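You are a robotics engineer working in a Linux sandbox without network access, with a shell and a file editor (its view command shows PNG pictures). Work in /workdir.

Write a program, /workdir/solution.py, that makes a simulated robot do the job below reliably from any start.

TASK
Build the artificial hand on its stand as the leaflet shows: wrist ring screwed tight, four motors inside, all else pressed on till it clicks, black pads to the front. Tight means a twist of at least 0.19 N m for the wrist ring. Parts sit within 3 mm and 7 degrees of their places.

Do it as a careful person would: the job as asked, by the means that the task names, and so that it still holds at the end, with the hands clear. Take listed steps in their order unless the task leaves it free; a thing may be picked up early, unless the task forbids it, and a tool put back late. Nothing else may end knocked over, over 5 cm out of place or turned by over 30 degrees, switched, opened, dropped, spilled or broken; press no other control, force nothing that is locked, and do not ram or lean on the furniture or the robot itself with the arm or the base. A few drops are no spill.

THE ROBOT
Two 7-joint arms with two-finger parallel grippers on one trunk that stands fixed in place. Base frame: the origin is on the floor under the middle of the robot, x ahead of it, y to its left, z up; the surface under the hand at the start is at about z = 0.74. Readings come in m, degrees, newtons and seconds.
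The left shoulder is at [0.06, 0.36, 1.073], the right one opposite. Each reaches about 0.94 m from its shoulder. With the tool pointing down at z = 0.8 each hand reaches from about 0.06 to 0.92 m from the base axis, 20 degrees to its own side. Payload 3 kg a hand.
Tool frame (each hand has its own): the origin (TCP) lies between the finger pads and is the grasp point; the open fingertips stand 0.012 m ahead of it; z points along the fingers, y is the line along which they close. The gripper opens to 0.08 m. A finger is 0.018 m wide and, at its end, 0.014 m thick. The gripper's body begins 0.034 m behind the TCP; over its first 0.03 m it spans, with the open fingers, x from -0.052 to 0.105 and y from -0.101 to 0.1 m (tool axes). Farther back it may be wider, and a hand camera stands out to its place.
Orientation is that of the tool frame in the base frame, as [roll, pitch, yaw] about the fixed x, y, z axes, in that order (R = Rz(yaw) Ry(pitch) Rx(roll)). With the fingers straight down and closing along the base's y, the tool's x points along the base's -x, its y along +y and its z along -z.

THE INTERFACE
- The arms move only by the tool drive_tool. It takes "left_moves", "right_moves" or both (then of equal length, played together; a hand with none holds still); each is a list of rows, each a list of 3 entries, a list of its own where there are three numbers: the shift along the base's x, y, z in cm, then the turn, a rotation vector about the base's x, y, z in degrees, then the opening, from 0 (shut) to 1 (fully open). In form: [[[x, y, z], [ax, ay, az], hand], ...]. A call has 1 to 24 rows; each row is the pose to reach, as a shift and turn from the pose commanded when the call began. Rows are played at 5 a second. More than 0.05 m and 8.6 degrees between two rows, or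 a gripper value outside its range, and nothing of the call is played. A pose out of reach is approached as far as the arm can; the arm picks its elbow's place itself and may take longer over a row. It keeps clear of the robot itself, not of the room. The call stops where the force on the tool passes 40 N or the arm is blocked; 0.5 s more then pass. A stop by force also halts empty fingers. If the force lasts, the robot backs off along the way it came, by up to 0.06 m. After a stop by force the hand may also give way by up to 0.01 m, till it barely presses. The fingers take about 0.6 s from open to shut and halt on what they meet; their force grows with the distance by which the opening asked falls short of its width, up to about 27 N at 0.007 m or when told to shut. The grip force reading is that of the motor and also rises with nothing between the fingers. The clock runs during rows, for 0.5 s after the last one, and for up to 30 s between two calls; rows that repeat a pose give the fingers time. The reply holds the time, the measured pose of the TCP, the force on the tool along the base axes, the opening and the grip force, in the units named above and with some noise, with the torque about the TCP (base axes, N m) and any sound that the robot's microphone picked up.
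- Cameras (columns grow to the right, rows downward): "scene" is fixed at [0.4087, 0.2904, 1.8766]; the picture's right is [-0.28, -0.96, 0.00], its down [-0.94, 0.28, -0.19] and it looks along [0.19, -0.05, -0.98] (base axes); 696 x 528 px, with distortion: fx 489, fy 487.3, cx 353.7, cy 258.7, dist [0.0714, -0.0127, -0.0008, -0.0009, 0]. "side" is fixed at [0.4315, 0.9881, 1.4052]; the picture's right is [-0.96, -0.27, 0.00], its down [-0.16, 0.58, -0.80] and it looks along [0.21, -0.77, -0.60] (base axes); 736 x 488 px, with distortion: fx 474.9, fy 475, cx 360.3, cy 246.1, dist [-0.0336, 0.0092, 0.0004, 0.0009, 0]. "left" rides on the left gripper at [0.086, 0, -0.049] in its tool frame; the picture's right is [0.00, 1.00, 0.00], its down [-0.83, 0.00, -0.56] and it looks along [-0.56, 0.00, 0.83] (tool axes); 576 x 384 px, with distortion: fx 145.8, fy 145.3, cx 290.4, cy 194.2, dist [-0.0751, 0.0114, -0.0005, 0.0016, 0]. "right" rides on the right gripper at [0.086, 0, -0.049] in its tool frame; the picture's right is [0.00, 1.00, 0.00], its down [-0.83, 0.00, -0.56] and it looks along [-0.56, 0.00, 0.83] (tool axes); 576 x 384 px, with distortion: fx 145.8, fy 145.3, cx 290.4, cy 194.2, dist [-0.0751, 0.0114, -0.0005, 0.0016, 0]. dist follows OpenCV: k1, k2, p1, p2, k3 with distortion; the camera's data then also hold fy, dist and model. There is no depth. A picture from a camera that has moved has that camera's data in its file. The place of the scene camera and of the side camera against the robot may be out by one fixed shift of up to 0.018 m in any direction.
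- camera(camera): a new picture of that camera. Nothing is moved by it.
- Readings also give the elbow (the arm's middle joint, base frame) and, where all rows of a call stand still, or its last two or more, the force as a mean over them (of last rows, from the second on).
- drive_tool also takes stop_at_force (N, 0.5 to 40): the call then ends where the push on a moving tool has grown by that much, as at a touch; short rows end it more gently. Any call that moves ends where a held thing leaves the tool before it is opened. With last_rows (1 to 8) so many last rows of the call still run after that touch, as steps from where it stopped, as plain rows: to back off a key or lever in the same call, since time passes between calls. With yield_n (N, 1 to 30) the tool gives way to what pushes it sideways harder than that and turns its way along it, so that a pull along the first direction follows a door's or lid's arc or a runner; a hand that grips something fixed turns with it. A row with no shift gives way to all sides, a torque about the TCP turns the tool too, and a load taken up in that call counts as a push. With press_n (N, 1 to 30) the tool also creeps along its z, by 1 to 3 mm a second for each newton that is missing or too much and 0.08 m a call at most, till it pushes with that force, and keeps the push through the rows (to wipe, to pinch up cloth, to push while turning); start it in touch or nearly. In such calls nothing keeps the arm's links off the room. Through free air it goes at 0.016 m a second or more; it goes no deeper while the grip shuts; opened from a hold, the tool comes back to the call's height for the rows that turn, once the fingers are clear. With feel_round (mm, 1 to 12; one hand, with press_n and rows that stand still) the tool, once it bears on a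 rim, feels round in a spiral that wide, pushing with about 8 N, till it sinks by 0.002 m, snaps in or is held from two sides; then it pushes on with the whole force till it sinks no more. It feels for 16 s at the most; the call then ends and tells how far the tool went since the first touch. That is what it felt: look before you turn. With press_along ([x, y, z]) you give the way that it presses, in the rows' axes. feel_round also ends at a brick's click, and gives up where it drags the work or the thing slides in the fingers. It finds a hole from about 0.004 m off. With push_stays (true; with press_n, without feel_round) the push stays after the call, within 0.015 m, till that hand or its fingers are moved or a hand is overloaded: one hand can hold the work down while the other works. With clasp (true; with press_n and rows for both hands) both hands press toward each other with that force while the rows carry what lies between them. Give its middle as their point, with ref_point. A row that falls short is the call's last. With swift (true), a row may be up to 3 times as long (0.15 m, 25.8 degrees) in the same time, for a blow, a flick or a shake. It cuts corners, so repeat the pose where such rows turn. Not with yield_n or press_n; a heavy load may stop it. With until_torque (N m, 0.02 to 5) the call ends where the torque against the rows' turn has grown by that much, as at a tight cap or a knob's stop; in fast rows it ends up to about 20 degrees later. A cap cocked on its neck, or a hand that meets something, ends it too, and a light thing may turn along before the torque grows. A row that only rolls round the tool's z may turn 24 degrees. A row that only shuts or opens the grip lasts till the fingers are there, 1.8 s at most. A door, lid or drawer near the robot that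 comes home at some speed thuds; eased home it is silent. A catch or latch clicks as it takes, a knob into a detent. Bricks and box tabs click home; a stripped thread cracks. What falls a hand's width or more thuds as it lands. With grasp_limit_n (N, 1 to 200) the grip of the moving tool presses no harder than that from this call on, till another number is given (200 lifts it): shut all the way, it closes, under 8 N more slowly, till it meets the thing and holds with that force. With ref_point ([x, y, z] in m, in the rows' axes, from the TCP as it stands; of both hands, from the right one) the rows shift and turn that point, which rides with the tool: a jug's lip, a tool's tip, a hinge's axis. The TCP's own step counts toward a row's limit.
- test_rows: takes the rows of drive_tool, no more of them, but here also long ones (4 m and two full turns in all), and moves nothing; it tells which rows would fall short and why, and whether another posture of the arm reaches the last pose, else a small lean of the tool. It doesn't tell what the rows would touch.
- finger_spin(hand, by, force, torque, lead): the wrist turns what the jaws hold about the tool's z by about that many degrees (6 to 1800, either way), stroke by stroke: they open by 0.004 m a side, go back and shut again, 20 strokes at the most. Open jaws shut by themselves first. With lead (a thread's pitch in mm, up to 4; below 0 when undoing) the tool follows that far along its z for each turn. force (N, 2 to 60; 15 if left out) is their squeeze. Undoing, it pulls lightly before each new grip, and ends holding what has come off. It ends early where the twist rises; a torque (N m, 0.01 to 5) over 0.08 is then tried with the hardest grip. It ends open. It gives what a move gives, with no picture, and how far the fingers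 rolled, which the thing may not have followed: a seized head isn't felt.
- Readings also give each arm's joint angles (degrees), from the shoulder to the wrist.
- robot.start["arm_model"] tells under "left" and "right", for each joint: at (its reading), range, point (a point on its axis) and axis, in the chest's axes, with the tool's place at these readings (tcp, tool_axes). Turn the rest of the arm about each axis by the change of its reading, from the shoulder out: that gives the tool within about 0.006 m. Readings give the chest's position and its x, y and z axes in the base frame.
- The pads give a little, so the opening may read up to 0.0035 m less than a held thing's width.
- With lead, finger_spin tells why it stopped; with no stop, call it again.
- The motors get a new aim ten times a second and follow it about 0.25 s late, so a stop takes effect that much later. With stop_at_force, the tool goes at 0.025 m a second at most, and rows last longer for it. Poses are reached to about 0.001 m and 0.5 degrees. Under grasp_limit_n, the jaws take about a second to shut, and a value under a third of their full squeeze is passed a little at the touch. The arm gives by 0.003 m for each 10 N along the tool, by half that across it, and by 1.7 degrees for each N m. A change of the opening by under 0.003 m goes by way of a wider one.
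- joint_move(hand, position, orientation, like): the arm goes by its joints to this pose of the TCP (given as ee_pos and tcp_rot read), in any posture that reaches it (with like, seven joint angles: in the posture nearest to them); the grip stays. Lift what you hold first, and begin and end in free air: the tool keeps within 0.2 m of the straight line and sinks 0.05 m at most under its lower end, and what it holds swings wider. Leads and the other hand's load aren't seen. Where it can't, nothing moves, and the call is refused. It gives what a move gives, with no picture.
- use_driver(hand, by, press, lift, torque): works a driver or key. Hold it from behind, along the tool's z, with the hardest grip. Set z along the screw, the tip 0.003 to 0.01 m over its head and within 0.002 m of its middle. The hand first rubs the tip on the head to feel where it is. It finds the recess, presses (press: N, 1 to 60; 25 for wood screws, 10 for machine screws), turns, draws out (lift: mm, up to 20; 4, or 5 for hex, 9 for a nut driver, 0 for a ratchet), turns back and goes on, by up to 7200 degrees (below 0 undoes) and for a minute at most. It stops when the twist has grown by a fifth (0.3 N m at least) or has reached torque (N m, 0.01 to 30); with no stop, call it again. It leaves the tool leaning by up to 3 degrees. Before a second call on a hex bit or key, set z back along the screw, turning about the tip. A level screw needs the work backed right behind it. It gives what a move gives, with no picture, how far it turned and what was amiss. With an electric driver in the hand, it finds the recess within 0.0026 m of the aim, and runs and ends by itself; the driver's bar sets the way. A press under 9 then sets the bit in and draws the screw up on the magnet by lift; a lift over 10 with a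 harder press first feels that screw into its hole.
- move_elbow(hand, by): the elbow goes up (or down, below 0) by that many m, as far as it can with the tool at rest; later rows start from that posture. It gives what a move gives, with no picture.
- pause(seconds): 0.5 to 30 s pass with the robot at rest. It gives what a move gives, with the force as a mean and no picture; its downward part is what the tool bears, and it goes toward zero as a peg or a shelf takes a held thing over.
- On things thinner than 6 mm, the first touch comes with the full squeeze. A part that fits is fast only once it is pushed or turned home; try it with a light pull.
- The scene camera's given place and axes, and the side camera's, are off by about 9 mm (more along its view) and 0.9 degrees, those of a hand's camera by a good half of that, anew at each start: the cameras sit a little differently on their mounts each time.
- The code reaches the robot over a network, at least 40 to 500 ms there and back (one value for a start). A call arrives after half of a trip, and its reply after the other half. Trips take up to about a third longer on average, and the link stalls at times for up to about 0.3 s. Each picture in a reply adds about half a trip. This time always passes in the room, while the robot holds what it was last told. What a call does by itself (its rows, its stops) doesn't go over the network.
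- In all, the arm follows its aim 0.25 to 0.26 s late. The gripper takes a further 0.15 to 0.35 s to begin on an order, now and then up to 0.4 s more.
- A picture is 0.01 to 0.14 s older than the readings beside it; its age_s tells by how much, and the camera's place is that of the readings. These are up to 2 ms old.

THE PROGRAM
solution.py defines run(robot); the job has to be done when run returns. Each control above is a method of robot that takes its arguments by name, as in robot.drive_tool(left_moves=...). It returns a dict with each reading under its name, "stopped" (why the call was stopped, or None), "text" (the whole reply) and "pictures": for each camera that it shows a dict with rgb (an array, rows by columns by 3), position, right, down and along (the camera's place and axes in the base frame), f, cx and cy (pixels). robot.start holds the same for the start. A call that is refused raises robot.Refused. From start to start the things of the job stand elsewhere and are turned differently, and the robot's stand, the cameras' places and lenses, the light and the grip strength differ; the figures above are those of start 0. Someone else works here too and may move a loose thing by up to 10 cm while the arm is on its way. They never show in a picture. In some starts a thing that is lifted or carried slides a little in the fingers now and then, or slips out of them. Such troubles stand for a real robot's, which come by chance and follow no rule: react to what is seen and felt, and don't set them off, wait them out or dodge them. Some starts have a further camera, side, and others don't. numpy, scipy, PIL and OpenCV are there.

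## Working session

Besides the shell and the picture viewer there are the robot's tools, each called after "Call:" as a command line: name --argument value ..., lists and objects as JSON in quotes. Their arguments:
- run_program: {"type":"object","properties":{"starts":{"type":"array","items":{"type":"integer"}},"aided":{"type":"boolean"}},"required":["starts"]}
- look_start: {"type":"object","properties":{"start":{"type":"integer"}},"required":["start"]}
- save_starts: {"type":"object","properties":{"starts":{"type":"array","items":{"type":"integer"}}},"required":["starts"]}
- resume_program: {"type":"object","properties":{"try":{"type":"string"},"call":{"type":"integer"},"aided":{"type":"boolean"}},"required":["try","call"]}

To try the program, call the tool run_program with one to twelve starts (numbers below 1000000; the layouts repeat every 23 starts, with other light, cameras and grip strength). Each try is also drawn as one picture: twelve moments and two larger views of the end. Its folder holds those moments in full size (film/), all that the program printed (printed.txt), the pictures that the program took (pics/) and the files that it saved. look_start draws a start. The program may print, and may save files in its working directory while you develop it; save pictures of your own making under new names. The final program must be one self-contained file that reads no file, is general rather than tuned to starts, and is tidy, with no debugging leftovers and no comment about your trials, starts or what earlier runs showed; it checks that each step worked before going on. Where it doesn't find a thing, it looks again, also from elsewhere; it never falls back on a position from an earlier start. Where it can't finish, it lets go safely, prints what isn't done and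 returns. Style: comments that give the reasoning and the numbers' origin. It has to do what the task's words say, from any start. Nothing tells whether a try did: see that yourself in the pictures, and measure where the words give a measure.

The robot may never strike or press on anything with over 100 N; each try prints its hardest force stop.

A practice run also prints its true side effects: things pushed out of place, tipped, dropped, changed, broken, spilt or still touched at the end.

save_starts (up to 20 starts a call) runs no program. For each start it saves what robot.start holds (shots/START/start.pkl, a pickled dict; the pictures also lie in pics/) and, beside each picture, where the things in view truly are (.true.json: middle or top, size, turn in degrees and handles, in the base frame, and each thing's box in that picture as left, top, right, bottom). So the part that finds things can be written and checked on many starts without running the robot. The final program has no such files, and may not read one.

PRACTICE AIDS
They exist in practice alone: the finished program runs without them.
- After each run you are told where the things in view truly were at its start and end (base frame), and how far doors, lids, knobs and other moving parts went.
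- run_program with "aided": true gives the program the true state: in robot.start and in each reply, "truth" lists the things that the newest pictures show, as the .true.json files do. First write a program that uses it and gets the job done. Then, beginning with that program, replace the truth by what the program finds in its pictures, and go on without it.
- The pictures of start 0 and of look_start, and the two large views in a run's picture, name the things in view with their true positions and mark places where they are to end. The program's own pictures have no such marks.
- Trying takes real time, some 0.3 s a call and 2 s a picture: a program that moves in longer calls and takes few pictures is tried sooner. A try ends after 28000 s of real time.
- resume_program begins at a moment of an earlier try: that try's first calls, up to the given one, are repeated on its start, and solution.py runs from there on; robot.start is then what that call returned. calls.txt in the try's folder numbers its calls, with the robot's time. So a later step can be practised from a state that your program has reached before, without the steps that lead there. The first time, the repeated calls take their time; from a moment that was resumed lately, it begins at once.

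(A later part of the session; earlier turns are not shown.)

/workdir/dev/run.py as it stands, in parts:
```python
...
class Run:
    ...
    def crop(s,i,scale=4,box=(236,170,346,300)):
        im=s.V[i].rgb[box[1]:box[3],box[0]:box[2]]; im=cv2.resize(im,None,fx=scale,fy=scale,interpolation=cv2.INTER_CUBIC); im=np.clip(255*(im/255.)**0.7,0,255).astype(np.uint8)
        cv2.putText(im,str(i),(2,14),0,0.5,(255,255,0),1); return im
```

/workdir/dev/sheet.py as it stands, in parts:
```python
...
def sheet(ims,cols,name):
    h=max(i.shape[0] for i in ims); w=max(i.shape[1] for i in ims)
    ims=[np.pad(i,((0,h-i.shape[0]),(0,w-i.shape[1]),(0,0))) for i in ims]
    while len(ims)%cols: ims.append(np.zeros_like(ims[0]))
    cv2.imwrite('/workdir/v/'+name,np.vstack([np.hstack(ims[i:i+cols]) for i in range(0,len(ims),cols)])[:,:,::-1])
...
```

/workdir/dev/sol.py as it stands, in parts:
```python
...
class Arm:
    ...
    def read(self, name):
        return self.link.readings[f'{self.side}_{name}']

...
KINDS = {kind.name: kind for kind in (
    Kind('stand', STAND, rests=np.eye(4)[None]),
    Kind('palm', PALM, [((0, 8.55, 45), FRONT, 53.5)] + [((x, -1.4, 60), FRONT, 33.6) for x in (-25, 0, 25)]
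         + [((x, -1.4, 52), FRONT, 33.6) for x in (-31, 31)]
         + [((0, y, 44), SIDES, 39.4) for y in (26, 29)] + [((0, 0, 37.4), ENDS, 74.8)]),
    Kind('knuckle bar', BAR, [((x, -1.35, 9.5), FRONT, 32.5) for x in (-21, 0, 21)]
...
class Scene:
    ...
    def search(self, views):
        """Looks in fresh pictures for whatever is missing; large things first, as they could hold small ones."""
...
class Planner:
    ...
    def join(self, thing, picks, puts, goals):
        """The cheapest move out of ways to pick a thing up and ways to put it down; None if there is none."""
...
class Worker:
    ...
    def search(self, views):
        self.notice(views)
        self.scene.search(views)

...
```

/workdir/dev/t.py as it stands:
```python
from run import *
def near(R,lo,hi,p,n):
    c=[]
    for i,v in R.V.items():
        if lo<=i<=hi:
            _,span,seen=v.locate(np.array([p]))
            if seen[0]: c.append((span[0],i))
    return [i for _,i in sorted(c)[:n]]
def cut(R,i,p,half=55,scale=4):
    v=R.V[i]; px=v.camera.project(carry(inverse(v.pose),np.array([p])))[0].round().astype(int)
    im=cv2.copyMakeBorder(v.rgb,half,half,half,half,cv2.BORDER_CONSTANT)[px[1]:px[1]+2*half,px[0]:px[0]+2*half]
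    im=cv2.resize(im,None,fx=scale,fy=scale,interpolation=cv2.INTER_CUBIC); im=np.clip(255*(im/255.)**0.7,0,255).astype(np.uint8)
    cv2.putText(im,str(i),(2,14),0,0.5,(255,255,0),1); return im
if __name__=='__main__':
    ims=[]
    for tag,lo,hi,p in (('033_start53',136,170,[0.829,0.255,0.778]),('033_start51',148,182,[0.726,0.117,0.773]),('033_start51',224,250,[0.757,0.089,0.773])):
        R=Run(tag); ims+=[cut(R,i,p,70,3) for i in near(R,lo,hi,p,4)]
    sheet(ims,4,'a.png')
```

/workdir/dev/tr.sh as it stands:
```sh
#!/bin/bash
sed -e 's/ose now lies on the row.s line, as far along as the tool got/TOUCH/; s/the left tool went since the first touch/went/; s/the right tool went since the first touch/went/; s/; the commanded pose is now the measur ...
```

```bash
cd /workdir/dev; ./tr.sh 043_start85 | cut -c1-200 | awk '/MOVE . thumb link/{f=1} /MOVE . finger link/{if(f&&g)exit} /thumb tip/{g=1} f' | head -100
```

```text
 242 595.6 MOVE l thumb link [0.781 0.371 0.762] z0 pick 110/20 o12 put -90/20 o12 tcp[ 8. -1. 28.] w22 c2.9 -> [0.757 0.102 0.829]
 245 601.6 confirm moved [ 0.5 0.4 0. -0. 0. -0.5] E [-0.4 0.3 -0.1] yaw -0.4 tilt 0.0/0
 247 605.6 {'sf': 4} pos [779.6 372.9 766.7] F [0.9, -0.1, -0.6] w 34.1 
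 250 608.4 held moved [-0.2 0.4 -0.1 0.1 0. -0. ] E [-0.5 -0.3 -0.9] yaw -0.5 tilt 0.1/0 | plan E [-0.2 0. -0.7] yaw -0.5 tilt 0.1/0
 250 608.4 picked w 22.3
 253 620.3 {'sf': 4} pos [754.7 96.7 876.8] F [0.3, -0.3, -0.2] w 22.3 
 254 620.3 held moved [ 0.1 -0.2 -0.1 -0.1 -0.1 0. ] E [-0.1 -0.4 -1.2] yaw 0.2 tilt 0.2/1 | plan E [ 0.1 -0.2 -1.2] yaw 0.2 tilt 0.3/1
 255 622.3 {'sf': 3} pos [756.1 94.5 869.9] F [0.7, 0.0, 0.1] w 22.3 
 256 623.7 {'sf': 3} pos [756.7 94.2 864.8] F [0.6, 0.5, -0.7] w 22.3 TOUCH 
 256 623.7 touch - home [ 0.2 -0.2 9.4] home [756.5 94.4 855.4]
 257 626.8 {'press_n': 5, 'feel_round': 4} pos [756.6 93.7 855.8] F [-0.7, -0.9, 0.7] [-0.65, -0.51, 2.55] w 22.3 d from two sides snap [('went', [-0.0002, -0.0003, -0.0086])]
 259 629.6 let go E [ 0.7 0.4 -0.6] yaw 0.1 tilt 0.0/0
 259 629.6 MOVE r thumb tip [ 0.579 -0.338 0.758] z8 pick 4/19 o18 put 91/11 o17 tcp[ 1. -3. 27.] w22 c2.8 -> [0.757 0.09 0.862]
 260 634.1 parked left [ 21. 56. 8. 60. -25. 76. -56.] [ -7. 12. -10. 102. -3. 85. -15.]
 262 637.9 confirm moved [-1.5 -0.1 -0.2 0.2 -0.1 -1.7] 
 264 641.7 {'sf': 4} pos [ 576.3 -335.9 767.3] F [0.6, -0.3, -0.7] w 40.0 
 267 644.5 held moved [-0.1 0. -0.1 0. -0. 0. ] | plan 
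 267 644.5 picked w 23.1
 269 649.6 held moved [ 0. -0.1 0.3 -0. 0. -0. ] | plan 
 270 651.4 {'sf': 3} pos [754.4 86.9 904. ] F [-0.7, -0.2, -0.2] w 22.8 
 271 652.8 {'sf': 3} pos [754.5 87.2 901.6] F [0.8, 0.1, 0.5] w 22.8 TOUCH 
 271 652.8 touch - home [-0.3 0. 11.5] home [754.8 87.2 890.1]
 272 658.0 {'press_n': 5, 'feel_round': 4} pos [755.3 89.1 892.7] F [-0.1, -0.1, 1.4] [0.46, 0.86, 3.51] w 23.0 d from two sides [('went', [0.0007, 0.0015, -0.0087])]
 273 659.6 {'press_n': 10} pos [755.7 89. 892.2] F [-4.8, -3.4, 8.9] [-3.15, -2.35, 7.53] w 23.0 
 274 661.2 {'press_n': 16} pos [756. 88.9 891.8] F [-7.6, -4.0, 15.4] [-7.07, -4.84, 14.1] w 23.0 
 275 662.8 {'press_n': 22} pos [756.1 89. 891.6] F [-8.9, -7.6, 21.7] [-10.17, -6.88, 20.61] w 22.9 
 278 666.4 held moved [ 0. -0.5 0.2 -0.1 0. -0. ] | plan 
 279 668.4 {'sf': 3} pos [755.7 88.6 903.2] F [-0.2, 0.0, 0.2] w 22.7 
 280 669.9 {'sf': 3} pos [755.6 87.6 901.3] F [0.2, -0.1, 0.9] w 22.7 TOUCH 
 280 669.9 touch - home [ 0.4 0.4 11.4] home [755.2 87.2 889.9]
 281 673.3 {'press_n': 5, 'feel_round': 4} pos [756.3 89.1 892.6] F [-0.5, 0.1, 1.7] [-0.32, 0.47, 2.77] w 22.7 d from two sides [('went', [0.0006, 0.0009, -0.0083])]
 282 675.1 {'press_n': 10} pos [756.6 89.1 892.1] F [-4.2, -1.2, 9.5] [-3.28, -2.01, 7.89] w 22.7 
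 283 676.7 {'press_n': 16} pos [757.1 89.2 892.1] F [-6.6, -4.0, 15.2] [-7.08, -3.77, 14.03] w 22.7 
 284 678.3 {'press_n': 22} pos [757.2 89.2 892. ] F [-12.7, -6.9, 23.3] [-10.35, -5.73, 20.65] w 22.7 
 285 679.5 !! press_on the thumb tip did not go home
 287 684.1 held moved [-0. -0.1 0.1 0. 0. 0. ] | plan 
 289 687.6 {'sf': 2} pos [751.3 -51. 769.5] F [0.5, -0.4, 0.4] w 22.6 TOUCH 
 292 691.4 let go 
 292 691.4 MOVE l thumb tip [ 0.75 -0.05 0.758] z0 pick -75/7 o17 put -90/7 o17 tcp[-1. -3. 27.] w22 c1.6 -> [0.757 0.09 0.862]
 294 699.5 . joint {'hand': 'right'} pos [ 579.8 -519.9 1060.3] F [1.0, -0.5, -0.3] w 38.7 
 294 699.5 parked right [ -3. 62. 35. 76. -30. 45. -70.] [-16. 12. 1. 102. -5. 85. -14.]
 297 706.0 confirm moved [ 1.4 -0.6 -0. 0. 0. -2.4] 
 299 709.6 {'sf': 4} pos [750.8 -52.3 766.4] F [0.0, 1.3, 0.7] w 39.1 
 301 712.5 !! pick the thumb tip slipped out
 302 713.7 {} pos [751.4 -52. 793.2] F [0.8, -0.8, 0.8] w 0.2 ng left the tool 
 302 713.7 !! travel stopped in row 1 (left hand): the held thing left the tool
 307 726.3 . joint {'hand': 'left'} pos [ 579.9 520.2 1059.8] F [-0.3, 0.3, -0.1] w 79.6 
 307 726.3 parked left [ 44. 62. -18. 56. -5. 59. 78.] [-15. 12. -0. 102. -5. 85. -14.]
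 312 738.6 search found [('thumb tip', [0.751, -0.056, 0.758], '?')] missing
 318 755.0 search found [('thumb tip', [0.751, -0.056, 0.758], '')] missing
 318 755.0 MOVE l thumb tip [ 0.751 -0.056 0.758] z6 pick -75/7 o17 put -90/11 o17 tcp[-1. -3. 27.] w22 c2.1 -> [0.757 0.09 0.862]
 320 765.7 . joint {'hand': 'right'} pos [ 579.7 -520.2 1059.7] F [-0.2, -0.2, -0.5] w 80.0 
 320 765.7 parked right [ 33. 63. -14. 67. 16. 52. 77.] [-15. 12. 0. 103. -5. 85. -14.]
 323 772.1 confirm moved [-1. 0.7 -0.1 0.1 -0. -0.9] 
 325 775.9 {'sf': 4} pos [751.6 -57. 769.1] F [0.6, -0.7, 0.3] w 39.4 
 328 778.7 held moved [ 0. 0.4 0.9 -0. -0. -0. ] | plan 
 328 778.7 picked w 22.9
 330 782.8 held moved [-0. -0.1 0.3 0. -0. 0. ] | plan 
 331 785.0 {'sf': 3} pos [753.3 89.1 902.9] F [0.1, 0.0, 0.1] w 22.9 
 332 786.2 {'sf': 3} pos [753.5 89. 902.7] F [-0.6, -0.3, 0.2] w 22.9 TOUCH 
 332 786.2 touch - home [-0.8 -0.1 12.8] home [754.3 89.1 889.9]
 333 791.6 {'press_n': 5, 'feel_round': 4} pos [754.9 90.6 893.6] F [-0.6, -1.8, 0.6] [-0.1, -0.01, 3.62] w 22.8 d from two sides [('went', [0.0021, 0.0018, -0.0089])]
 334 793.2 {'press_n': 10} pos [754.8 90.5 892.9] F [-3.5, 0.4, 9.8] [-3.0, 0.6, 8.04] w 22.8 
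 335 794.8 {'press_n': 16} pos [754.9 90.4 892.7] F [-6.3, 2.2, 17.1] [-5.6, 1.17, 14.95] w 22.8 
 336 796.4 {'press_n': 22} pos [754.9 90.3 892.6] F [-8.2, 2.2, 21.8] [-8.4, 2.13, 20.96] w 22.8 
 339 799.9 held moved [-0.1 -0.1 -0.5 -0. 0. 0. ] | plan 
 340 802.0 {'sf': 3} pos [754.7 89.4 904.3] F [0.9, -0.4, 0.0] w 22.8 
 341 803.2 {'sf': 3} pos [754.9 90. 902.1] F [-0.2, 0.5, 0.5] w 22.8 TOUCH 
 341 803.2 touch - home [ 0.6 0.9 11.8] home [754.3 89.1 890.3]
 342 806.6 {'press_n': 5, 'feel_round': 4} pos [754.7 90.5 893.7] F [0.1, 0.6, 1.2] [0.13, 1.08, 2.58] w 22.8 d from two sides [('went', [-0.0001, 0.0007, -0.008])]
 343 808.2 {'press_n': 10} pos [755.2 90.2 892.9] F [-3.5, 1.8, 9.7] [-2.69, 0.99, 8.1] w 22.8 
 344 809.8 {'press_n': 16} pos [755.3 90. 892.7] F [-7.0, 2.4, 16.5] [-6.17, 2.52, 14.75] w 22.8 
 345 811.4 {'press_n': 22} pos [755.3 89.9 892.6] F [-8.6, 3.7, 21.4] [-7.46, 2.89, 20.32] w 22.8 
 346 812.6 !! press_on the thumb tip did not go home
 348 818.4 held moved [ 0. -0. 0.3 -0. -0. 0. ] | plan 
 350 822.0 {'sf': 2} pos [629.7 167.5 770.6] F [0.7, -0.1, 0.7] w 22.8 TOUCH 
 353 825.9 let go 
 353 825.9 MOVE l thumb tip [0.63 0.17 0.758] z0 pick -29/21 o17 put -89/21 o17 tcp[-0. -2. 21.] w22 c1.6 -> [0.757 0.09 0.862]
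 356 829.6 confirm moved [ 3.6 -2. -0. 0. 0. -0.6] 
 356 829.6 picked w 38.7
 356 829.6 MOVE l thumb tip [0.632 0.166 0.758] z0 pick 149/11 o17 put 90/11 o17 tcp[-0. -2. 21.] w22 c2.3 -> [0.757 0.09 0.862]
 360 839.0 confirm moved [-0.6 -0.4 0. 0. 0. -2. ] 
 362 843.3 {'sf': 4} pos [631.2 166.7 761.2] F [0.2, -0.4, 0.2] w 38.7 
 365 846.0 held moved [-0.4 0.3 0.7 -0.2 0.1 -0. ] | plan 
 365 846.0 picked w 22.2
 369 858.3 held moved [ 0.4 0.2 -3.6 0.1 -0.1 0. ] | plan 
 370 860.2 {'sf': 3} pos [754.1 90.3 900.7] F [0.9, -0.1, -0.3] w 22.1 
 371 861.6 {'sf': 3} pos [754.1 89.9 894.2] F [0.3, -0.3, -0.2] w 22.1 TOUCH 
 371 861.6 touch - home [-0.7 -0.1 8.1] home [754.8 90. 886.1]
 372 866.0 {'press_n': 5, 'feel_round': 4} pos [755.7 89.7 883.9] F [1.0, -0.3, 0.7] [0.11, -0.25, 3.1] w 22.1 d from two sides snap [('went', [0.0015, -0.0005, -0.01])]
 374 868.6 let go 
```

```bash
cd /workdir/dev; ./tr.sh 043_start84 | cut -c1-200 | grep -B10 -A16 "did not close"
```

```text
 49 78.8 search found [('stand', [0.76, 0.11, 0.777], ''), ('palm', [0.948, 0.369, 0.777], ''), ('knuckle bar', [0.657, 0.036, 0.758], ''), ('wrist ring', [0.831, 0.313, 0.75], '')] missing
 49 78.8 search found [('palm', [0.948, 0.369, 0.777], ''), ('knuckle bar', [0.656, 0.036, 0.758], ''), ('wrist ring', [0.832, 0.313, 0.75], ''), ('battery', [0.562, -0.079, 0.763], '')] missing
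 56 128.9 parked left [27. 50. -4. 84. 5. 46. 60.] [ -4. 12. -12. 103. -3. 85. -15.]
 59 134.8 search found missing
 59 134.8 stock [760.2 109.9 740. -0. 0. -89.9] missing
 59 134.8 STAGE l palm [0.948 0.369 0.777] z0 pick -139/33 o46 put -60/30 o46 tcp[-24. -1. 65.] w34 c7.6 SKEW(-40, -14) -> [0.676 0.237 0.74 ]
 60 152.2 parked right [ 11. 72. 32. 48. 5. 56. -82.] [-18. 11. 2. 103. -6. 85. -14.]
 63 159.0 confirm moved [ 0.3 -0.1 0. -0. 0. -0.2] E [ 0.1 -1.2 0.4] yaw -0.5 tilt 0.0/0
 65 162.5 {'sf': 4} pos [942.2 406.4 805.5] F [0.5, 0.2, -0.2] w 80.3 
 68 167.2 {'sf': 3} pos [941.8 405.6 806.5] F [-0.6, -0.5, 0.5] w 49.8 TOUCH 
 70 169.8 !! pick the fingers did not close on the palm as meant
 78 181.3 search found [('palm', [0.956, 0.353, 0.777], '')] missing
 78 181.3 STAGE l palm [0.956 0.353 0.777] z0 pick -124/31 o46 put -60/20 o46 tcp[33. -1. 58.] w34 c9.2 SKEW(-15, -24) -> [0.676 0.237 0.74 ]
 81 200.3 confirm moved [-0. -0. 0. 0. 0. 0.2] E [ 0.2 -0.3 0.4] yaw 0.4 tilt 0.0/0
 83 203.9 {'sf': 4} pos [941.7 335.2 797.6] F [-0.3, -0.6, -0.5] w 79.7 
 87 208.5 held moved [ 0. -0.4 -6.4 -0.1 0. 0.1] E [-1.7 -4.8 -3.9] yaw 0.4 tilt 22.5/23 | plan E [-3.5 -3.6 2.1] yaw 0.3 tilt 22.5/23
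 87 208.5 picked w 34.4
 89 213.1 held moved [-0.4 0.7 3.6 -0. 0. -0.2] E [ 3. -3.7 0. ] yaw 0.6 tilt 0.4/1 | plan E [ 2.7 -4.3 -3.6] yaw 0.9 tilt 0.4/1
 91 216.4 {'sf': 2} pos [691.5 206.2 800.3] F [-0.2, -0.7, -0.5] w 34.4 TOUCH 
 94 220.6 let go E [ 3. -4. 0.4] yaw 0.0 tilt 0.0/0
 102 235.4 search found [('palm', [0.687, 0.234, 0.777], '')] missing
 102 235.4 MOVE l wrist ring [0.832 0.313 0.75 ] z0 pick -50/0 o12 put -60/0 o12 tcp[-0. -0. 16.] w44 c0.7 -> [0.76 0.11 0.776]
 105 251.6 confirm moved [-0.5 -0.1 -0. 0. 0. -0.8] E [-0.6 0.3 0. ] yaw 27.3 tilt 0.0/0
 107 254.8 {'sf': 4} pos [832. 312.9 756.4] F [0.6, -0.4, 0.9] w 55.9 
 110 257.8 held moved [-0.2 0.2 0.6 -0.1 -0. 0. ] E [0.5 0.7 0.3] yaw -47.7 tilt 0.3/0 | plan E [ 0.1 0.8 -0.3] yaw -47.7 tilt 0.1/0
 110 257.8 picked w 45.6
 112 261.6 held moved [-0. 0. -0. -0. 0. 0.] E [ 0.5 -0.4 0.1] yaw -47.8 tilt 0.2/0 | plan E [ 0.4 -0.3 0.2] yaw -47.8 tilt 0.2/0
```

```bash
cd /workdir/dev; export OMP_NUM_THREADS=1; cat > e.py <<'E'
from t import *
R=Run('043_start85')
ims=[R.crop(i,3,(226,150,356,290)) for i in (262,267,269,278,297,323,328,330,356,360,365,369)]
sheet(ims,4,'a.png')
for i in (262,297,323,356,360,380,580):
    print(i,[t for t in R.L[i][2].get('truth',[]) if 'thumb' in t['name']])
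E
python e.py | cut -c1-400
```

```text
262 [{'name': 'thumb link', 'centre': [0.756, 0.096, 0.851], 'size': [0.033, 0.023, 0.044], 'yaw': -90.0, 'tilt': 0, 'foot_top_z': [0.829, 0.873]}]
297 [{'name': 'thumb link', 'centre': [0.756, 0.096, 0.851], 'size': [0.033, 0.023, 0.044], 'yaw': -90.0, 'tilt': 0, 'foot_top_z': [0.829, 0.873]}]
323 [{'name': 'thumb link', 'centre': [0.756, 0.096, 0.851], 'size': [0.033, 0.023, 0.044], 'yaw': -90.0, 'tilt': 0, 'foot_top_z': [0.829, 0.873]}]
356 [{'name': 'thumb link', 'centre': [0.756, 0.096, 0.851], 'size': [0.033, 0.023, 0.044], 'yaw': -90.0, 'tilt': 0, 'foot_top_z': [0.829, 0.873]}]
360 [{'name': 'thumb link', 'centre': [0.756, 0.096, 0.851], 'size': [0.033, 0.023, 0.044], 'yaw': -90.0, 'tilt': 0, 'foot_top_z': [0.829, 0.873]}]
380 [{'name': 'thumb link', 'centre': [0.756, 0.096, 0.851], 'size': [0.033, 0.023, 0.044], 'yaw': -90.0, 'tilt': 0, 'foot_top_z': [0.829, 0.873]}]
580 [{'name': 'thumb link', 'centre': [0.756, 0.096, 0.851], 'size': [0.033, 0.023, 0.044], 'yaw': -90.0, 'tilt': 0, 'foot_top_z': [0.829, 0.873]}]
```

View /workdir/v/a.png

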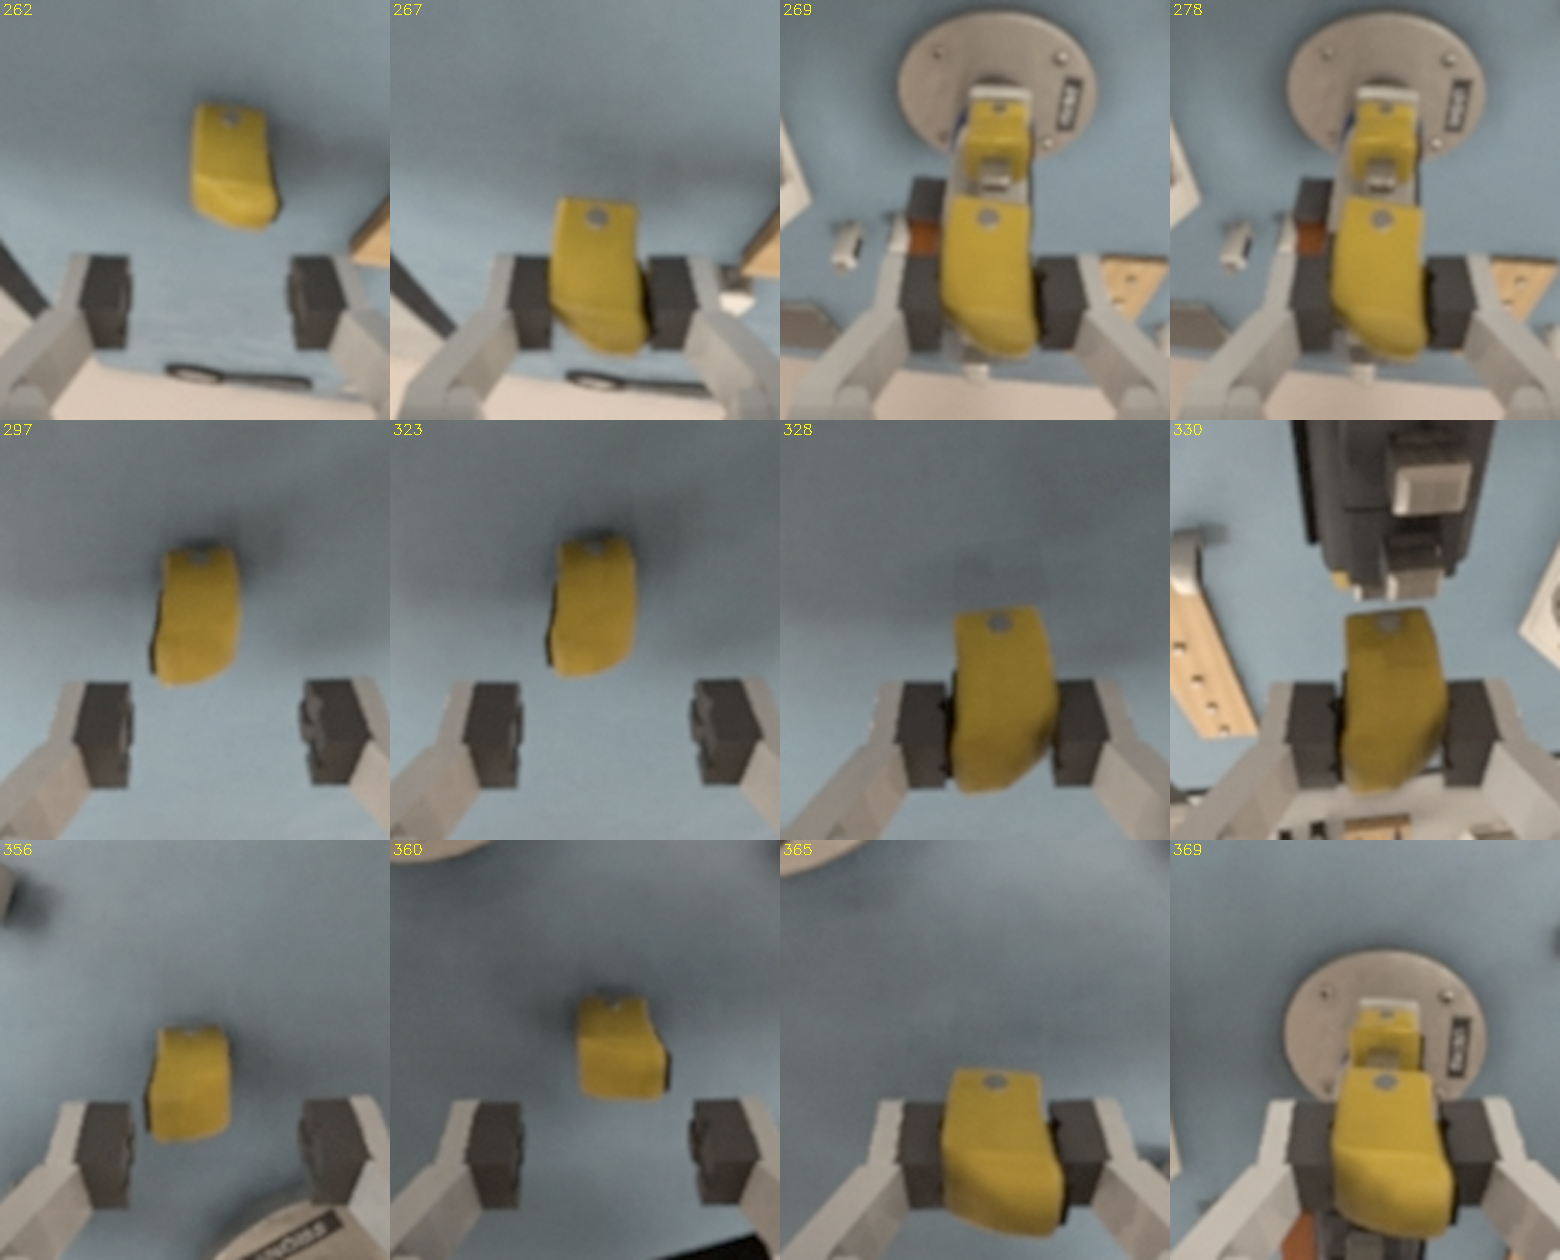

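```bash
cd /workdir/dev; cat > e.py <<'E'
import glob,re,collections
import numpy as np
rows=[]
for p in sorted(glob.glob('/workdir/runs/0[234]*/trace.txt')):
    if int(p.split('/')[3][:3])<26: continue
    L=open(p).read().split('\n'); idx=[i for i,l in enumerate(L) if ' MOVE ' in l or ' STAGE ' in l]+[len(L)]
    for a,b in zip(idx,idx[1:]):
        m=re.search(r'MOVE . ([a-z ]+) \[.*?\] z(\d+) pick (\S+) o\d+ put (\S+) o\d+ tcp\[(.*?)\] w(\d+)',L[a])
        if not m: continue
        t='\n'.join(L[a:b])
        if 'touch - home' not in t: continue
        tilts=re.findall(r'held moved.*?tilt [\d.]+/(\d+)',t); w=re.search(r'picked w ([\d.]+)',t)
        rows.append((m[1],int(m[6]),round(float(m[5].split()[2])),int(m[2]),t.count('touch - home'),'did not go home' in t,int(tilts[1]) if len(tilts)>1 else -1,float(w[1]),t.count("'press_n': 16")))
G=collections.defaultdict(list)
for r in rows: G[r[0],r[1],r[2]//3*3].append(r)
for k in sorted(G):
    v=G[k]; T=[r[6] for r in v if r[6]>=0]
    print(k,'n',len(v),'second',sum(r[4]>1 for r in v),'fail',sum(r[5] for r in v),'16N',sum(r[8]>0 for r in v),'tilt',np.round(np.mean(T),1) if T else '',max(T) if T else '','w %.1f-%.1f'%(min(r[7] for r in v),max(r[7] for r in v)),'z>3:',[(r[3],r[4],r[7]) for r in v if r[3]>3][:6])
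E
python e.py; grep -n -A8 "^TIP" ../src/30_shapes.py
```

```text
('battery', 32, 36) n 6 second 0 fail 0 16N 0 tilt   w 32.3-32.9 z>3: []
('battery', 32, 39) n 1 second 0 fail 0 16N 0 tilt   w 32.3-32.3 z>3: []
('battery', 32, 42) n 1 second 0 fail 0 16N 0 tilt   w 32.3-32.3 z>3: []
('battery', 32, 45) n 28 second 0 fail 0 16N 0 tilt   w 31.8-32.6 z>3: []
('battery', 32, 48) n 15 second 0 fail 0 16N 0 tilt   w 31.8-32.5 z>3: []
('finger link', 18, 27) n 18 second 2 fail 1 16N 2 tilt 1.5 17 w 17.2-18.0 z>3: []
('finger link', 18, 30) n 31 second 0 fail 0 16N 0 tilt 0.4 4 w 17.3-18.2 z>3: []
('finger link', 18, 33) n 3 second 0 fail 0 16N 0 tilt 0.3 1 w 17.5-17.8 z>3: []
('finger link', 20, 27) n 88 second 0 fail 0 16N 0 tilt 0.3 1 w 18.9-19.8 z>3: []
('finger link', 20, 30) n 8 second 0 fail 0 16N 0 tilt 0.5 1 w 18.9-19.4 z>3: []
('finger link', 20, 36) n 52 second 0 fail 0 16N 0 tilt 0.5 1 w 18.7-19.4 z>3: []
('fingertip', 18, 27) n 15 second 0 fail 0 16N 0 tilt 0.3 1 w 16.6-17.4 z>3: []
('fingertip', 18, 30) n 21 second 0 fail 0 16N 0 tilt 0.4 1 w 16.5-17.3 z>3: []
('fingertip', 19, 24) n 132 second 1 fail 1 16N 1 tilt 0.4 2 w 18.3-19.2 z>3: []
('fingertip', 19, 27) n 3 second 0 fail 0 16N 0 tilt 1.0 1 w 18.6-19.6 z>3: []
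('fingertip', 19, 30) n 3 second 0 fail 0 16N 0 tilt 0.7 1 w 18.7-18.9 z>3: []
('fingertip', 19, 33) n 3 second 0 fail 0 16N 0 tilt 1.0 1 w 18.4-18.8 z>3: []
('fingertip', 19, 36) n 18 second 2 fail 2 16N 2 tilt 2.4 11 w 17.5-18.9 z>3: []
('knuckle bar', 32, 15) n 18 second 0 fail 0 16N 0 tilt 0.2 1 w 32.3-32.8 z>3: []
('knuckle bar', 32, 18) n 30 second 0 fail 0 16N 0 tilt 0.5 4 w 32.2-32.7 z>3: []
('knuckle bar', 32, 21) n 2 second 0 fail 0 16N 0 tilt 0.0 0 w 32.1-32.4 z>3: []
('knuckle bar', 70, 39) n 2 second 0 fail 0 16N 0 tilt 0.0 0 w 69.2-69.4 z>3: []
('motor', 12, 36) n 201 second 15 fail 12 16N 0 tilt 0.7 3 w 9.9-11.5 z>3: [(26, 1, 10.9)]
('motor', 12, 39) n 49 second 4 fail 4 16N 0 tilt 0.8 2 w 10.4-11.2 z>3: [(43, 1, 10.5)]
('palm', 34, 60) n 1 second 0 fail 0 16N 0 tilt 8.0 8 w 34.0-34.0 z>3: [(40, 1, 34.0)]
('palm', 34, 69) n 15 second 0 fail 0 16N 0 tilt 0.3 1 w 33.2-33.9 z>3: []
('palm', 39, 54) n 1 second 0 fail 0 16N 0 tilt 2.0 2 w 38.9-38.9 z>3: [(57, 1, 38.9)]
('palm', 54, 45) n 27 second 0 fail 0 16N 0 tilt 0.3 2 w 53.6-54.2 z>3: []
('palm', 54, 48) n 13 second 0 fail 0 16N 0 tilt 0.2 1 w 53.6-54.4 z>3: []
('palm', 54, 51) n 1 second 0 fail 0 16N 0 tilt 0.0 0 w 53.9-53.9 z>3: []
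('palm', 54, 54) n 1 second 0 fail 0 16N 0 tilt 0.0 0 w 53.3-53.3 z>3: [(29, 1, 53.3)]
('thumb link', 9, 48) n 3 second 0 fail 0 16N 0 tilt 1.0 2 w 8.0-8.2 z>3: []
('thumb link', 22, 24) n 1 second 0 fail 0 16N 0 tilt 0.0 0 w 22.2-22.2 z>3: []
('thumb link', 22, 27) n 7 second 0 fail 0 16N 0 tilt 0.5 1 w 22.1-22.6 z>3: []
('thumb link', 22, 33) n 5 second 0 fail 0 16N 0 tilt 0.4 1 w 21.8-22.2 z>3: []
('thumb link', 22, 36) n 2 second 0 fail 0 16N 0 tilt 0.0 0 w 21.7-22.0 z>3: []
('thumb link', 22, 39) n 33 second 0 fail 0 16N 0 tilt 0.8 5 w 21.6-22.1 z>3: []
('thumb tip', 22, 21) n 35 second 0 fail 0 16N 2 tilt   w 22.2-23.2 z>3: [(6, 1, 23.2), (7, 1, 22.8)]
('thumb tip', 22, 24) n 5 second 0 fail 0 16N 0 tilt   w 23.0-23.5 z>3: []
('thumb tip', 22, 27) n 11 second 2 fail 2 16N 2 tilt   w 22.9-23.8 z>3: [(8, 2, 23.1), (6, 2, 22.9)]
('thumb tip', 22, 30) n 3 second 1 fail 1 16N 1 tilt   w 23.2-23.7 z>3: []
('wrist ring', 44, 15) n 61 second 0 fail 0 16N 0 tilt 36.2 180 w 43.8-45.7 z>3: []
('wrist ring', 44, 18) n 1 second 0 fail 0 16N 0 tilt 0.0 0 w 44.1-44.1 z>3: []
('wrist ring', 44, 21) n 9 second 0 fail 0 16N 0 tilt 0.1 1 w 44.2-44.9 z>3: []
150:TIP = Shape([
151-    ('white', block(0, 10.7, 8.7, 8.5, 2)),
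152-    ('white', rect(10.7, 8.7, 8.5, 2) + rect(26.3, 8.7, 8.5, 2, y=-1.2) + rect(33.5, 8.6, 7.7, 2, y=-3.9)
153-     + rect(40.8, 6.8, 6.6, 2, y=-6.4) + rect(43.6, 4.3, 3.2, 1, y=-8)),
154-    ('black', rect(14.3, 5.3, 1.5, y=-8.9) + rect(40.3, 5.3, 1.5, y=-13.2))])
155-
156-
157-def finger_pieces(opening):
158-    """Both fingers in the tool frame: they reach 12 mm past the TCP and widen towards the gripper's body."""
```

```bash
cd /workdir/dev; grep -c "press_on the motor did not go home" ../runs/0[234]*/trace.txt | grep -v ":0"; echo; grep -c "motor" ../runs/04[123]*/printed.txt | grep -v ":0"; cat > e.py <<'E'
import glob,re,collections
import numpy as np
out=[]
for p in sorted(glob.glob('/workdir/runs/0[34]*/trace.txt')):
    if int(p.split('/')[3][:3])<31: continue
    L=open(p).read().split('\n'); idx=[i for i,l in enumerate(L) if ' MOVE ' in l or ' STAGE ' in l]+[len(L)]
    for a,b in zip(idx,idx[1:]):
        if not re.search(r'MOVE . motor',L[a]): continue
        t='\n'.join(L[a:b])
        if 'touch - home' not in t: continue
        E=re.findall(r'held moved.*?est-true \[(.*?)\]',t); c=re.search(r'confirm moved.*?est-true \[(.*?)\]',t); th=re.search(r'touch - home \[(.*?)\]',t)[1].split()
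        e=np.array(E[1].split(),float); out.append((np.hypot(*e[:2]),np.hypot(*np.array(c[1].split(),float)[:2]) if c else -1,float(th[2]),t.count('touch - home'),'did not go' in t,p.split('/')[3],L[a].split()[0],L[a].split()[6:9]))
A=np.array([o[:5] for o in out],float); print(len(A),'err pct',np.percentile(A[:,0],[50,75,90,97]).round(1),'confirm',np.percentile(A[:,1],[50,75,90,97]).round(1),'straight in',(A[:,2]<4).mean())
for o in out:
    if o[3]>1 or o[0]>1.6: print(np.round(o[:3],1),*o[3:])
E
python e.py
```

```text
../runs/022_start2/trace.txt:3
../runs/032_start25/trace.txt:1
../runs/032_start42/trace.txt:1
../runs/033_start49/trace.txt:7
../runs/033_start50/trace.txt:6
../runs/042_start78/trace.txt:1

../runs/042_start74/printed.txt:1
../runs/042_start78/printed.txt:1
../runs/042_start80/printed.txt:1
170 err pct [0.7 1.  1.5 2.5] confirm [0.6 1.  1.6 2.5] straight in 0.20588235294117646
[ 3.1  2.8 21. ] 1 False 031_start67 115 ['0.586', '0.757]', 'z0']
[ 1.2  1.4 21.9] 2 True 032_start25 136 ['0.36', '0.759]', 'z0']
[ 0.7  1.1 22.8] 2 True 032_start42 139 ['0.536', '0.76', ']']
[ 1.8  1.8 21.7] 1 False 032_start44 107 ['0.542', '0.759]', 'z0']
[ 3.6  3.1 20.3] 1 False 032_start44 137 ['0.587', '0.757]', 'z0']
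[1.6 1.6 3.5] 1 False 032_start45 133 ['0.487', '0.759]', 'z0']
[ 0.8  0.5 34.8] 2 True 033_start49 266 ['0.482', '0.76', ']']
[ 0.2  1.  34.1] 2 True 033_start49 292 ['0.25', '0.757]', 'z0']
[ 0.6  0.3 34.8] 2 True 033_start49 320 ['0.528', '0.759]', 'z0']
[ 0.2  0.9 34.2] 2 True 033_start49 554 ['0.171', '0.757]', 'z0']
[ 0.9  0.6 33.7] 2 True 033_start49 716 ['0.291', '0.757]', 'z0']
[ 0.8  0.9 21.7] 2 True 033_start49 744 ['0.288', '0.757]', 'z0']
[ 1.7  1.6 19.6] 2 True 033_start49 770 ['0.29', '0.757]', 'z0']
[ 2.7  2.4 32.6] 2 True 033_start50 245 ['0.408', '0.758]', 'z0']
[ 0.4  0.2 33.8] 2 True 033_start50 272 ['0.362', '0.759]', 'z0']
[ 0.6  1.7 33.2] 2 True 033_start50 299 ['0.15', '0.757]', 'z0']
[ 0.3  0.9 21.9] 2 True 033_start50 502 ['0.15', '0.757]', 'z0']
[ 1.6  2.1 21.5] 1 False 033_start50 624 ['0.151', '0.757]', 'z0']
[ 2.3  2.8 22.8] 1 False 033_start50 647 ['0.21', '0.757]', 'z0']
[ 3.9  4.1 24.8] 2 True 033_start50 672 ['0.217', '0.757]', 'z0']
[ 1.1  1.1 30.6] 2 True 033_start50 699 ['0.15', '0.757]', 'z0']
[ 0.2  1.3 21.8] 2 False 033_start50 725 ['0.15', '0.757]', 'z0']
[ 1.6  1.6 20.8] 1 False 039_start59 150 ['0.507', '0.757]', 'z0']
[ 2.5  2.5 20.5] 1 False 041_start70 165 ['0.379', '0.757]', 'z0']
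[ 2.1  1.4 21. ] 1 False 041_start75 150 ['0.42', '0.759]', 'z0']
[ 2.1  2.8 20.9] 2 True 042_start78 104 ['0.587', '0.757]', 'z0']
[ 2.   0.9 22. ] 1 False 042_start79 180 ['0.389', '0.759]', 'z0']
[ 3.   2.6 20.4] 1 False 043_start85 198 ['0.566', '0.757]', 'z0']
```

```bash
cd /workdir/dev; export OMP_NUM_THREADS=1; cat > e.py <<'E'
from sol import *
for n in ('thumb tip','fingertip','finger link'):
    g=KINDS[n].grips
    for w in np.unique(g.widths):
        for lean in (0,10,20,30):
            up=-g.poses[:,2,2]; a=np.degrees(np.arcsin(np.abs(g.poses[:,2,0]).clip(0,1)))
            m=(g.widths==w)&(up>0)&(np.abs(a-(90-0)+90-lean)<0.6)&(g.poses[:,2,0]>=-1e-6)
            print(n,round(w*1e3),lean,sorted({(round(z*1e3),round(c,1)) for z,c in zip(g.poses[m,2,3],g.costs[m])}))
E
python e.py; grep -h -E "MOVE . (thumb tip|fingertip).*tcp\[.* (2[4-9]|3[0-9])\.\] w22|MOVE . fingertip.*tcp\[.* (3[3-9])\.\] w19" ../runs/04*/trace.txt | cut -c1-150
```

```text
thumb tip 20 0 [(19, np.float64(0.4)), (22, np.float64(0.4)), (25, np.float64(0.4)), (28, np.float64(0.5)), (31, np.float64(0.6)), (34, np.float64(0.8))]
thumb tip 20 10 [(19, np.float64(0.4)), (22, np.float64(0.4)), (25, np.float64(0.4)), (25, np.float64(0.5)), (28, np.float64(0.5)), (28, np.float64(0.6)), (31, np.float64(0.6)), (31, np.float64(0.7)), (34, np.float64(0.8)), (34, np.float64(0.9))]
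thumb tip 20 20 [(19, np.float64(0.4)), (22, np.float64(0.4)), (25, np.float64(0.4)), (25, np.float64(0.5)), (27, np.float64(0.5)), (27, np.float64(0.6)), (30, np.float64(0.6)), (30, np.float64(0.8)), (33, np.float64(0.8)), (33, np.float64(1.1))]
thumb tip 20 30 [(19, np.float64(0.4)), (22, np.float64(0.4)), (22, np.float64(0.5)), (24, np.float64(0.5)), (27, np.float64(0.6)), (27, np.float64(0.7)), (29, np.float64(0.7)), (29, np.float64(0.9)), (32, np.float64(0.9)), (32, np.float64(1.3))]
thumb tip 22 0 [(21, np.float64(0.8)), (24, np.float64(0.9)), (27, np.float64(0.8)), (30, np.float64(1.1)), (33, np.float64(1.5)), (36, np.float64(4.4))]
thumb tip 22 10 [(21, np.float64(0.9)), (24, np.float64(0.9)), (27, np.float64(0.9)), (30, np.float64(1.1)), (33, np.float64(1.8)), (36, np.float64(4.5))]
thumb tip 22 20 [(21, np.float64(0.9)), (24, np.float64(0.9)), (27, np.float64(0.9)), (29, np.float64(1.1)), (32, np.float64(1.8)), (35, np.float64(3.8))]
thumb tip 22 30 [(21, np.float64(0.9)), (24, np.float64(0.9)), (26, np.float64(1.0)), (29, np.float64(1.2)), (31, np.float64(1.9)), (34, np.float64(3.9))]
fingertip 18 0 [(24, np.float64(0.4)), (27, np.float64(0.5)), (30, np.float64(0.5)), (33, np.float64(0.6)), (36, np.float64(0.7)), (39, np.float64(1.0))]
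fingertip 18 10 [(24, np.float64(0.4)), (24, np.float64(0.5)), (27, np.float64(0.4)), (27, np.float64(0.5)), (30, np.float64(0.5)), (33, np.float64(0.6)), (36, np.float64(0.7)), (36, np.float64(0.8)), (39, np.float64(1.0))]
fingertip 18 20 [(24, np.float64(0.5)), (27, np.float64(0.5)), (30, np.float64(0.5)), (32, np.float64(0.6)), (35, np.float64(0.8)), (35, np.float64(0.9)), (38, np.float64(1.1)), (38, np.float64(1.2))]
fingertip 18 30 [(24, np.float64(0.5)), (27, np.float64(0.5)), (29, np.float64(0.6)), (32, np.float64(0.7)), (34, np.float64(0.9)), (34, np.float64(1.0)), (37, np.float64(1.2)), (37, np.float64(1.4))]
fingertip 19 0 [(25, np.float64(0.7)), (28, np.float64(0.8)), (31, np.float64(1.0)), (34, np.float64(1.3)), (37, np.float64(2.0)), (40, np.float64(3.4))]
fingertip 19 10 [(25, np.float64(0.7)), (28, np.float64(0.8)), (31, np.float64(1.0)), (34, np.float64(1.4)), (37, np.float64(2.1)), (40, np.float64(4.5))]
fingertip 19 20 [(25, np.float64(0.7)), (28, np.float64(0.8)), (31, np.float64(1.0)), (33, np.float64(1.4)), (36, np.float64(2.0)), (39, np.float64(4.6))]
fingertip 19 30 [(25, np.float64(0.7)), (28, np.float64(0.8)), (30, np.float64(1.1)), (33, np.float64(1.4)), (35, np.float64(2.3)), (38, np.float64(4.7))]
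finger link 18 0 [(27, np.float64(0.4)), (30, np.float64(0.4)), (33, np.float64(0.5)), (36, np.float64(0.6)), (39, np.float64(0.6)), (42, np.float64(0.9))]
finger link 18 10 [(27, np.float64(0.4)), (30, np.float64(0.4)), (33, np.float64(0.5)), (36, np.float64(0.6)), (39, np.float64(0.8)), (42, np.float64(1.0))]
finger link 18 20 [(27, np.float64(0.4)), (30, np.float64(0.5)), (33, np.float64(0.5)), (35, np.float64(0.6)), (38, np.float64(0.8)), (41, np.float64(1.1))]
finger link 18 30 [(27, np.float64(0.5)), (30, np.float64(0.5)), (32, np.float64(0.6)), (35, np.float64(0.7)), (37, np.float64(1.0)), (40, np.float64(1.3))]
finger link 20 0 [(27, np.float64(0.7)), (30, np.float64(0.8)), (30, np.float64(0.9)), (33, np.float64(1.0)), (36, np.float64(1.4)), (36, np.float64(1.5)), (39, np.float64(1.7)), (39, np.float64(1.9)), (42, np.float64(3.6))]
finger link 20 10 [(27, np.float64(0.7)), (30, np.float64(0.8)), (33, np.float64(1.0)), (36, np.float64(1.3)), (39, np.float64(1.7)), (42, np.float64(3.1))]
finger link 20 20 [(27, np.float64(0.7)), (30, np.float64(0.8)), (33, np.float64(0.9)), (35, np.float64(1.3)), (38, np.float64(1.7)), (41, np.float64(3.4))]
finger link 20 30 [(27, np.float64(0.7)), (30, np.float64(0.8)), (32, np.float64(0.9)), (35, np.float64(1.3)), (37, np.float64(1.8)), (40, np.float64(3.6))]
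 414  888.7 MOVE l fingertip [0.67  0.01  0.762] z0 pick 13/22 o20 put -91/22 o20 tcp[-4. -4. 36.] w19 c3.5 -> [0.76  0.142 0.931]
 210  493.3 MOVE r thumb tip [ 0.687 -0.253  0.758] z0 pick 79/21 o17 put 91/21 o17 tcp[ 4. -3. 32.] w22 c3.1 -> [0.757 0.09  0.862]
 301  645.4 MOVE l fingertip [ 0.745 -0.118  0.762] z0 pick -46/22 o20 put -91/22 o20 tcp[-4. -4. 36.] w19 c2.9 -> [0.76  0.15  0.938]
 274  583.3 MOVE r thumb tip [0.748 0.014 0.758] z0 pick 65/21 o17 put 91/21 o17 tcp[ 4. -3. 32.] w22 c3.6 -> [0.807 0.04  0.862]
 276  710.4 MOVE r thumb tip [ 0.608 -0.346  0.758] z0 pick -52/11 o17 put 90/11 o17 tcp[ 1. -3. 27.] w22 c2.6 -> [0.757 0.09  0.862]
 316  798.4 MOVE l thumb tip [0.63  0.05  0.758] z0 pick -135/5 o17 put -90/5 o17 tcp[-0. -3. 27.] w22 c0.9 -> [0.757 0.09  0.862]
 322  814.5 MOVE l thumb tip [0.627 0.052 0.758] z0 pick -135/5 o17 put -90/5 o17 tcp[-0. -3. 27.] w22 c0.9 -> [0.757 0.09  0.862]
 412  974.5 MOVE l fingertip [ 0.772 -0.041  0.762] z0 pick -56/22 o20 put -92/22 o20 tcp[-4. -4. 36.] w19 c2.8 -> [0.76  0.15  0.938]
 252  592.2 MOVE l thumb tip [0.661 0.083 0.758] z0 pick 19/5 o17 put -90/5 o17 tcp[-0. -3. 27.] w22 c0.9 -> [0.757 0.09  0.862]
 326  704.3 MOVE l fingertip [0.668 0.118 0.762] z0 pick 20/13 o20 put -91/13 o16 tcp[-2. -4. 34.] w19 c3.8 -> [0.76  0.17  0.935]
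 367  869.1 MOVE l fingertip [0.636 0.018 0.762] z0 pick -11/13 o20 put -91/13 o20 tcp[-2. -4. 37.] w19 c2.5 -> [0.76  0.1   0.938]
 213  533.0 MOVE r thumb tip [ 0.712 -0.298  0.758] z0 pick 71/21 o17 put -89/21 o17 tcp[ 1. -2. 24.] w22 c2.9 -> [0.757 0.04  0.862]
 349  745.7 MOVE l fingertip [ 0.741 -0.137  0.762] z0 pick -24/22 o20 put -91/22 o16 tcp[-4. -4. 36.] w19 c5.5 -> [0.76  0.12  0.935]
 259  629.6 MOVE r thumb tip [ 0.579 -0.338  0.758] z8 pick 4/19 o18 put 91/11 o17 tcp[ 1. -3. 27.] w22 c2.8 -> [0.757 0.09  0.862]
 292  691.4 MOVE l thumb tip [ 0.75  -0.05   0.758] z0 pick -75/7 o17 put -90/7 o17 tcp[-1. -3. 27.] w22 c1.6 -> [0.757 0.09  0.862]
 318  755.0 MOVE l thumb tip [ 0.751 -0.056  0.758] z6 pick -75/7 o17 put -90/11 o17 tcp[-1. -3. 27.] w22 c2.1 -> [0.757 0.09  0.862]
 484 1059.0 MOVE l fingertip [ 0.661 -0.001  0.762] z0 pick -92/22 o20 put 89/22 o20 tcp[-4. -4. 36.] w19 c3.1 -> [0.76  0.171 0.935]
 517 1127.8 MOVE l fingertip [0.63  0.17  0.762] z0 pick -122/22 o20 put 89/22 o20 tcp[-4. -4. 36.] w19 c3.6 -> [0.76  0.171 0.935]
 424  938.5 MOVE l fingertip [ 0.748 -0.099  0.762] z0 pick -3/22 o20 put -91/22 o20 tcp[-4. -4. 36.] w19 c3.7 -> [0.76  0.1   0.938]
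```

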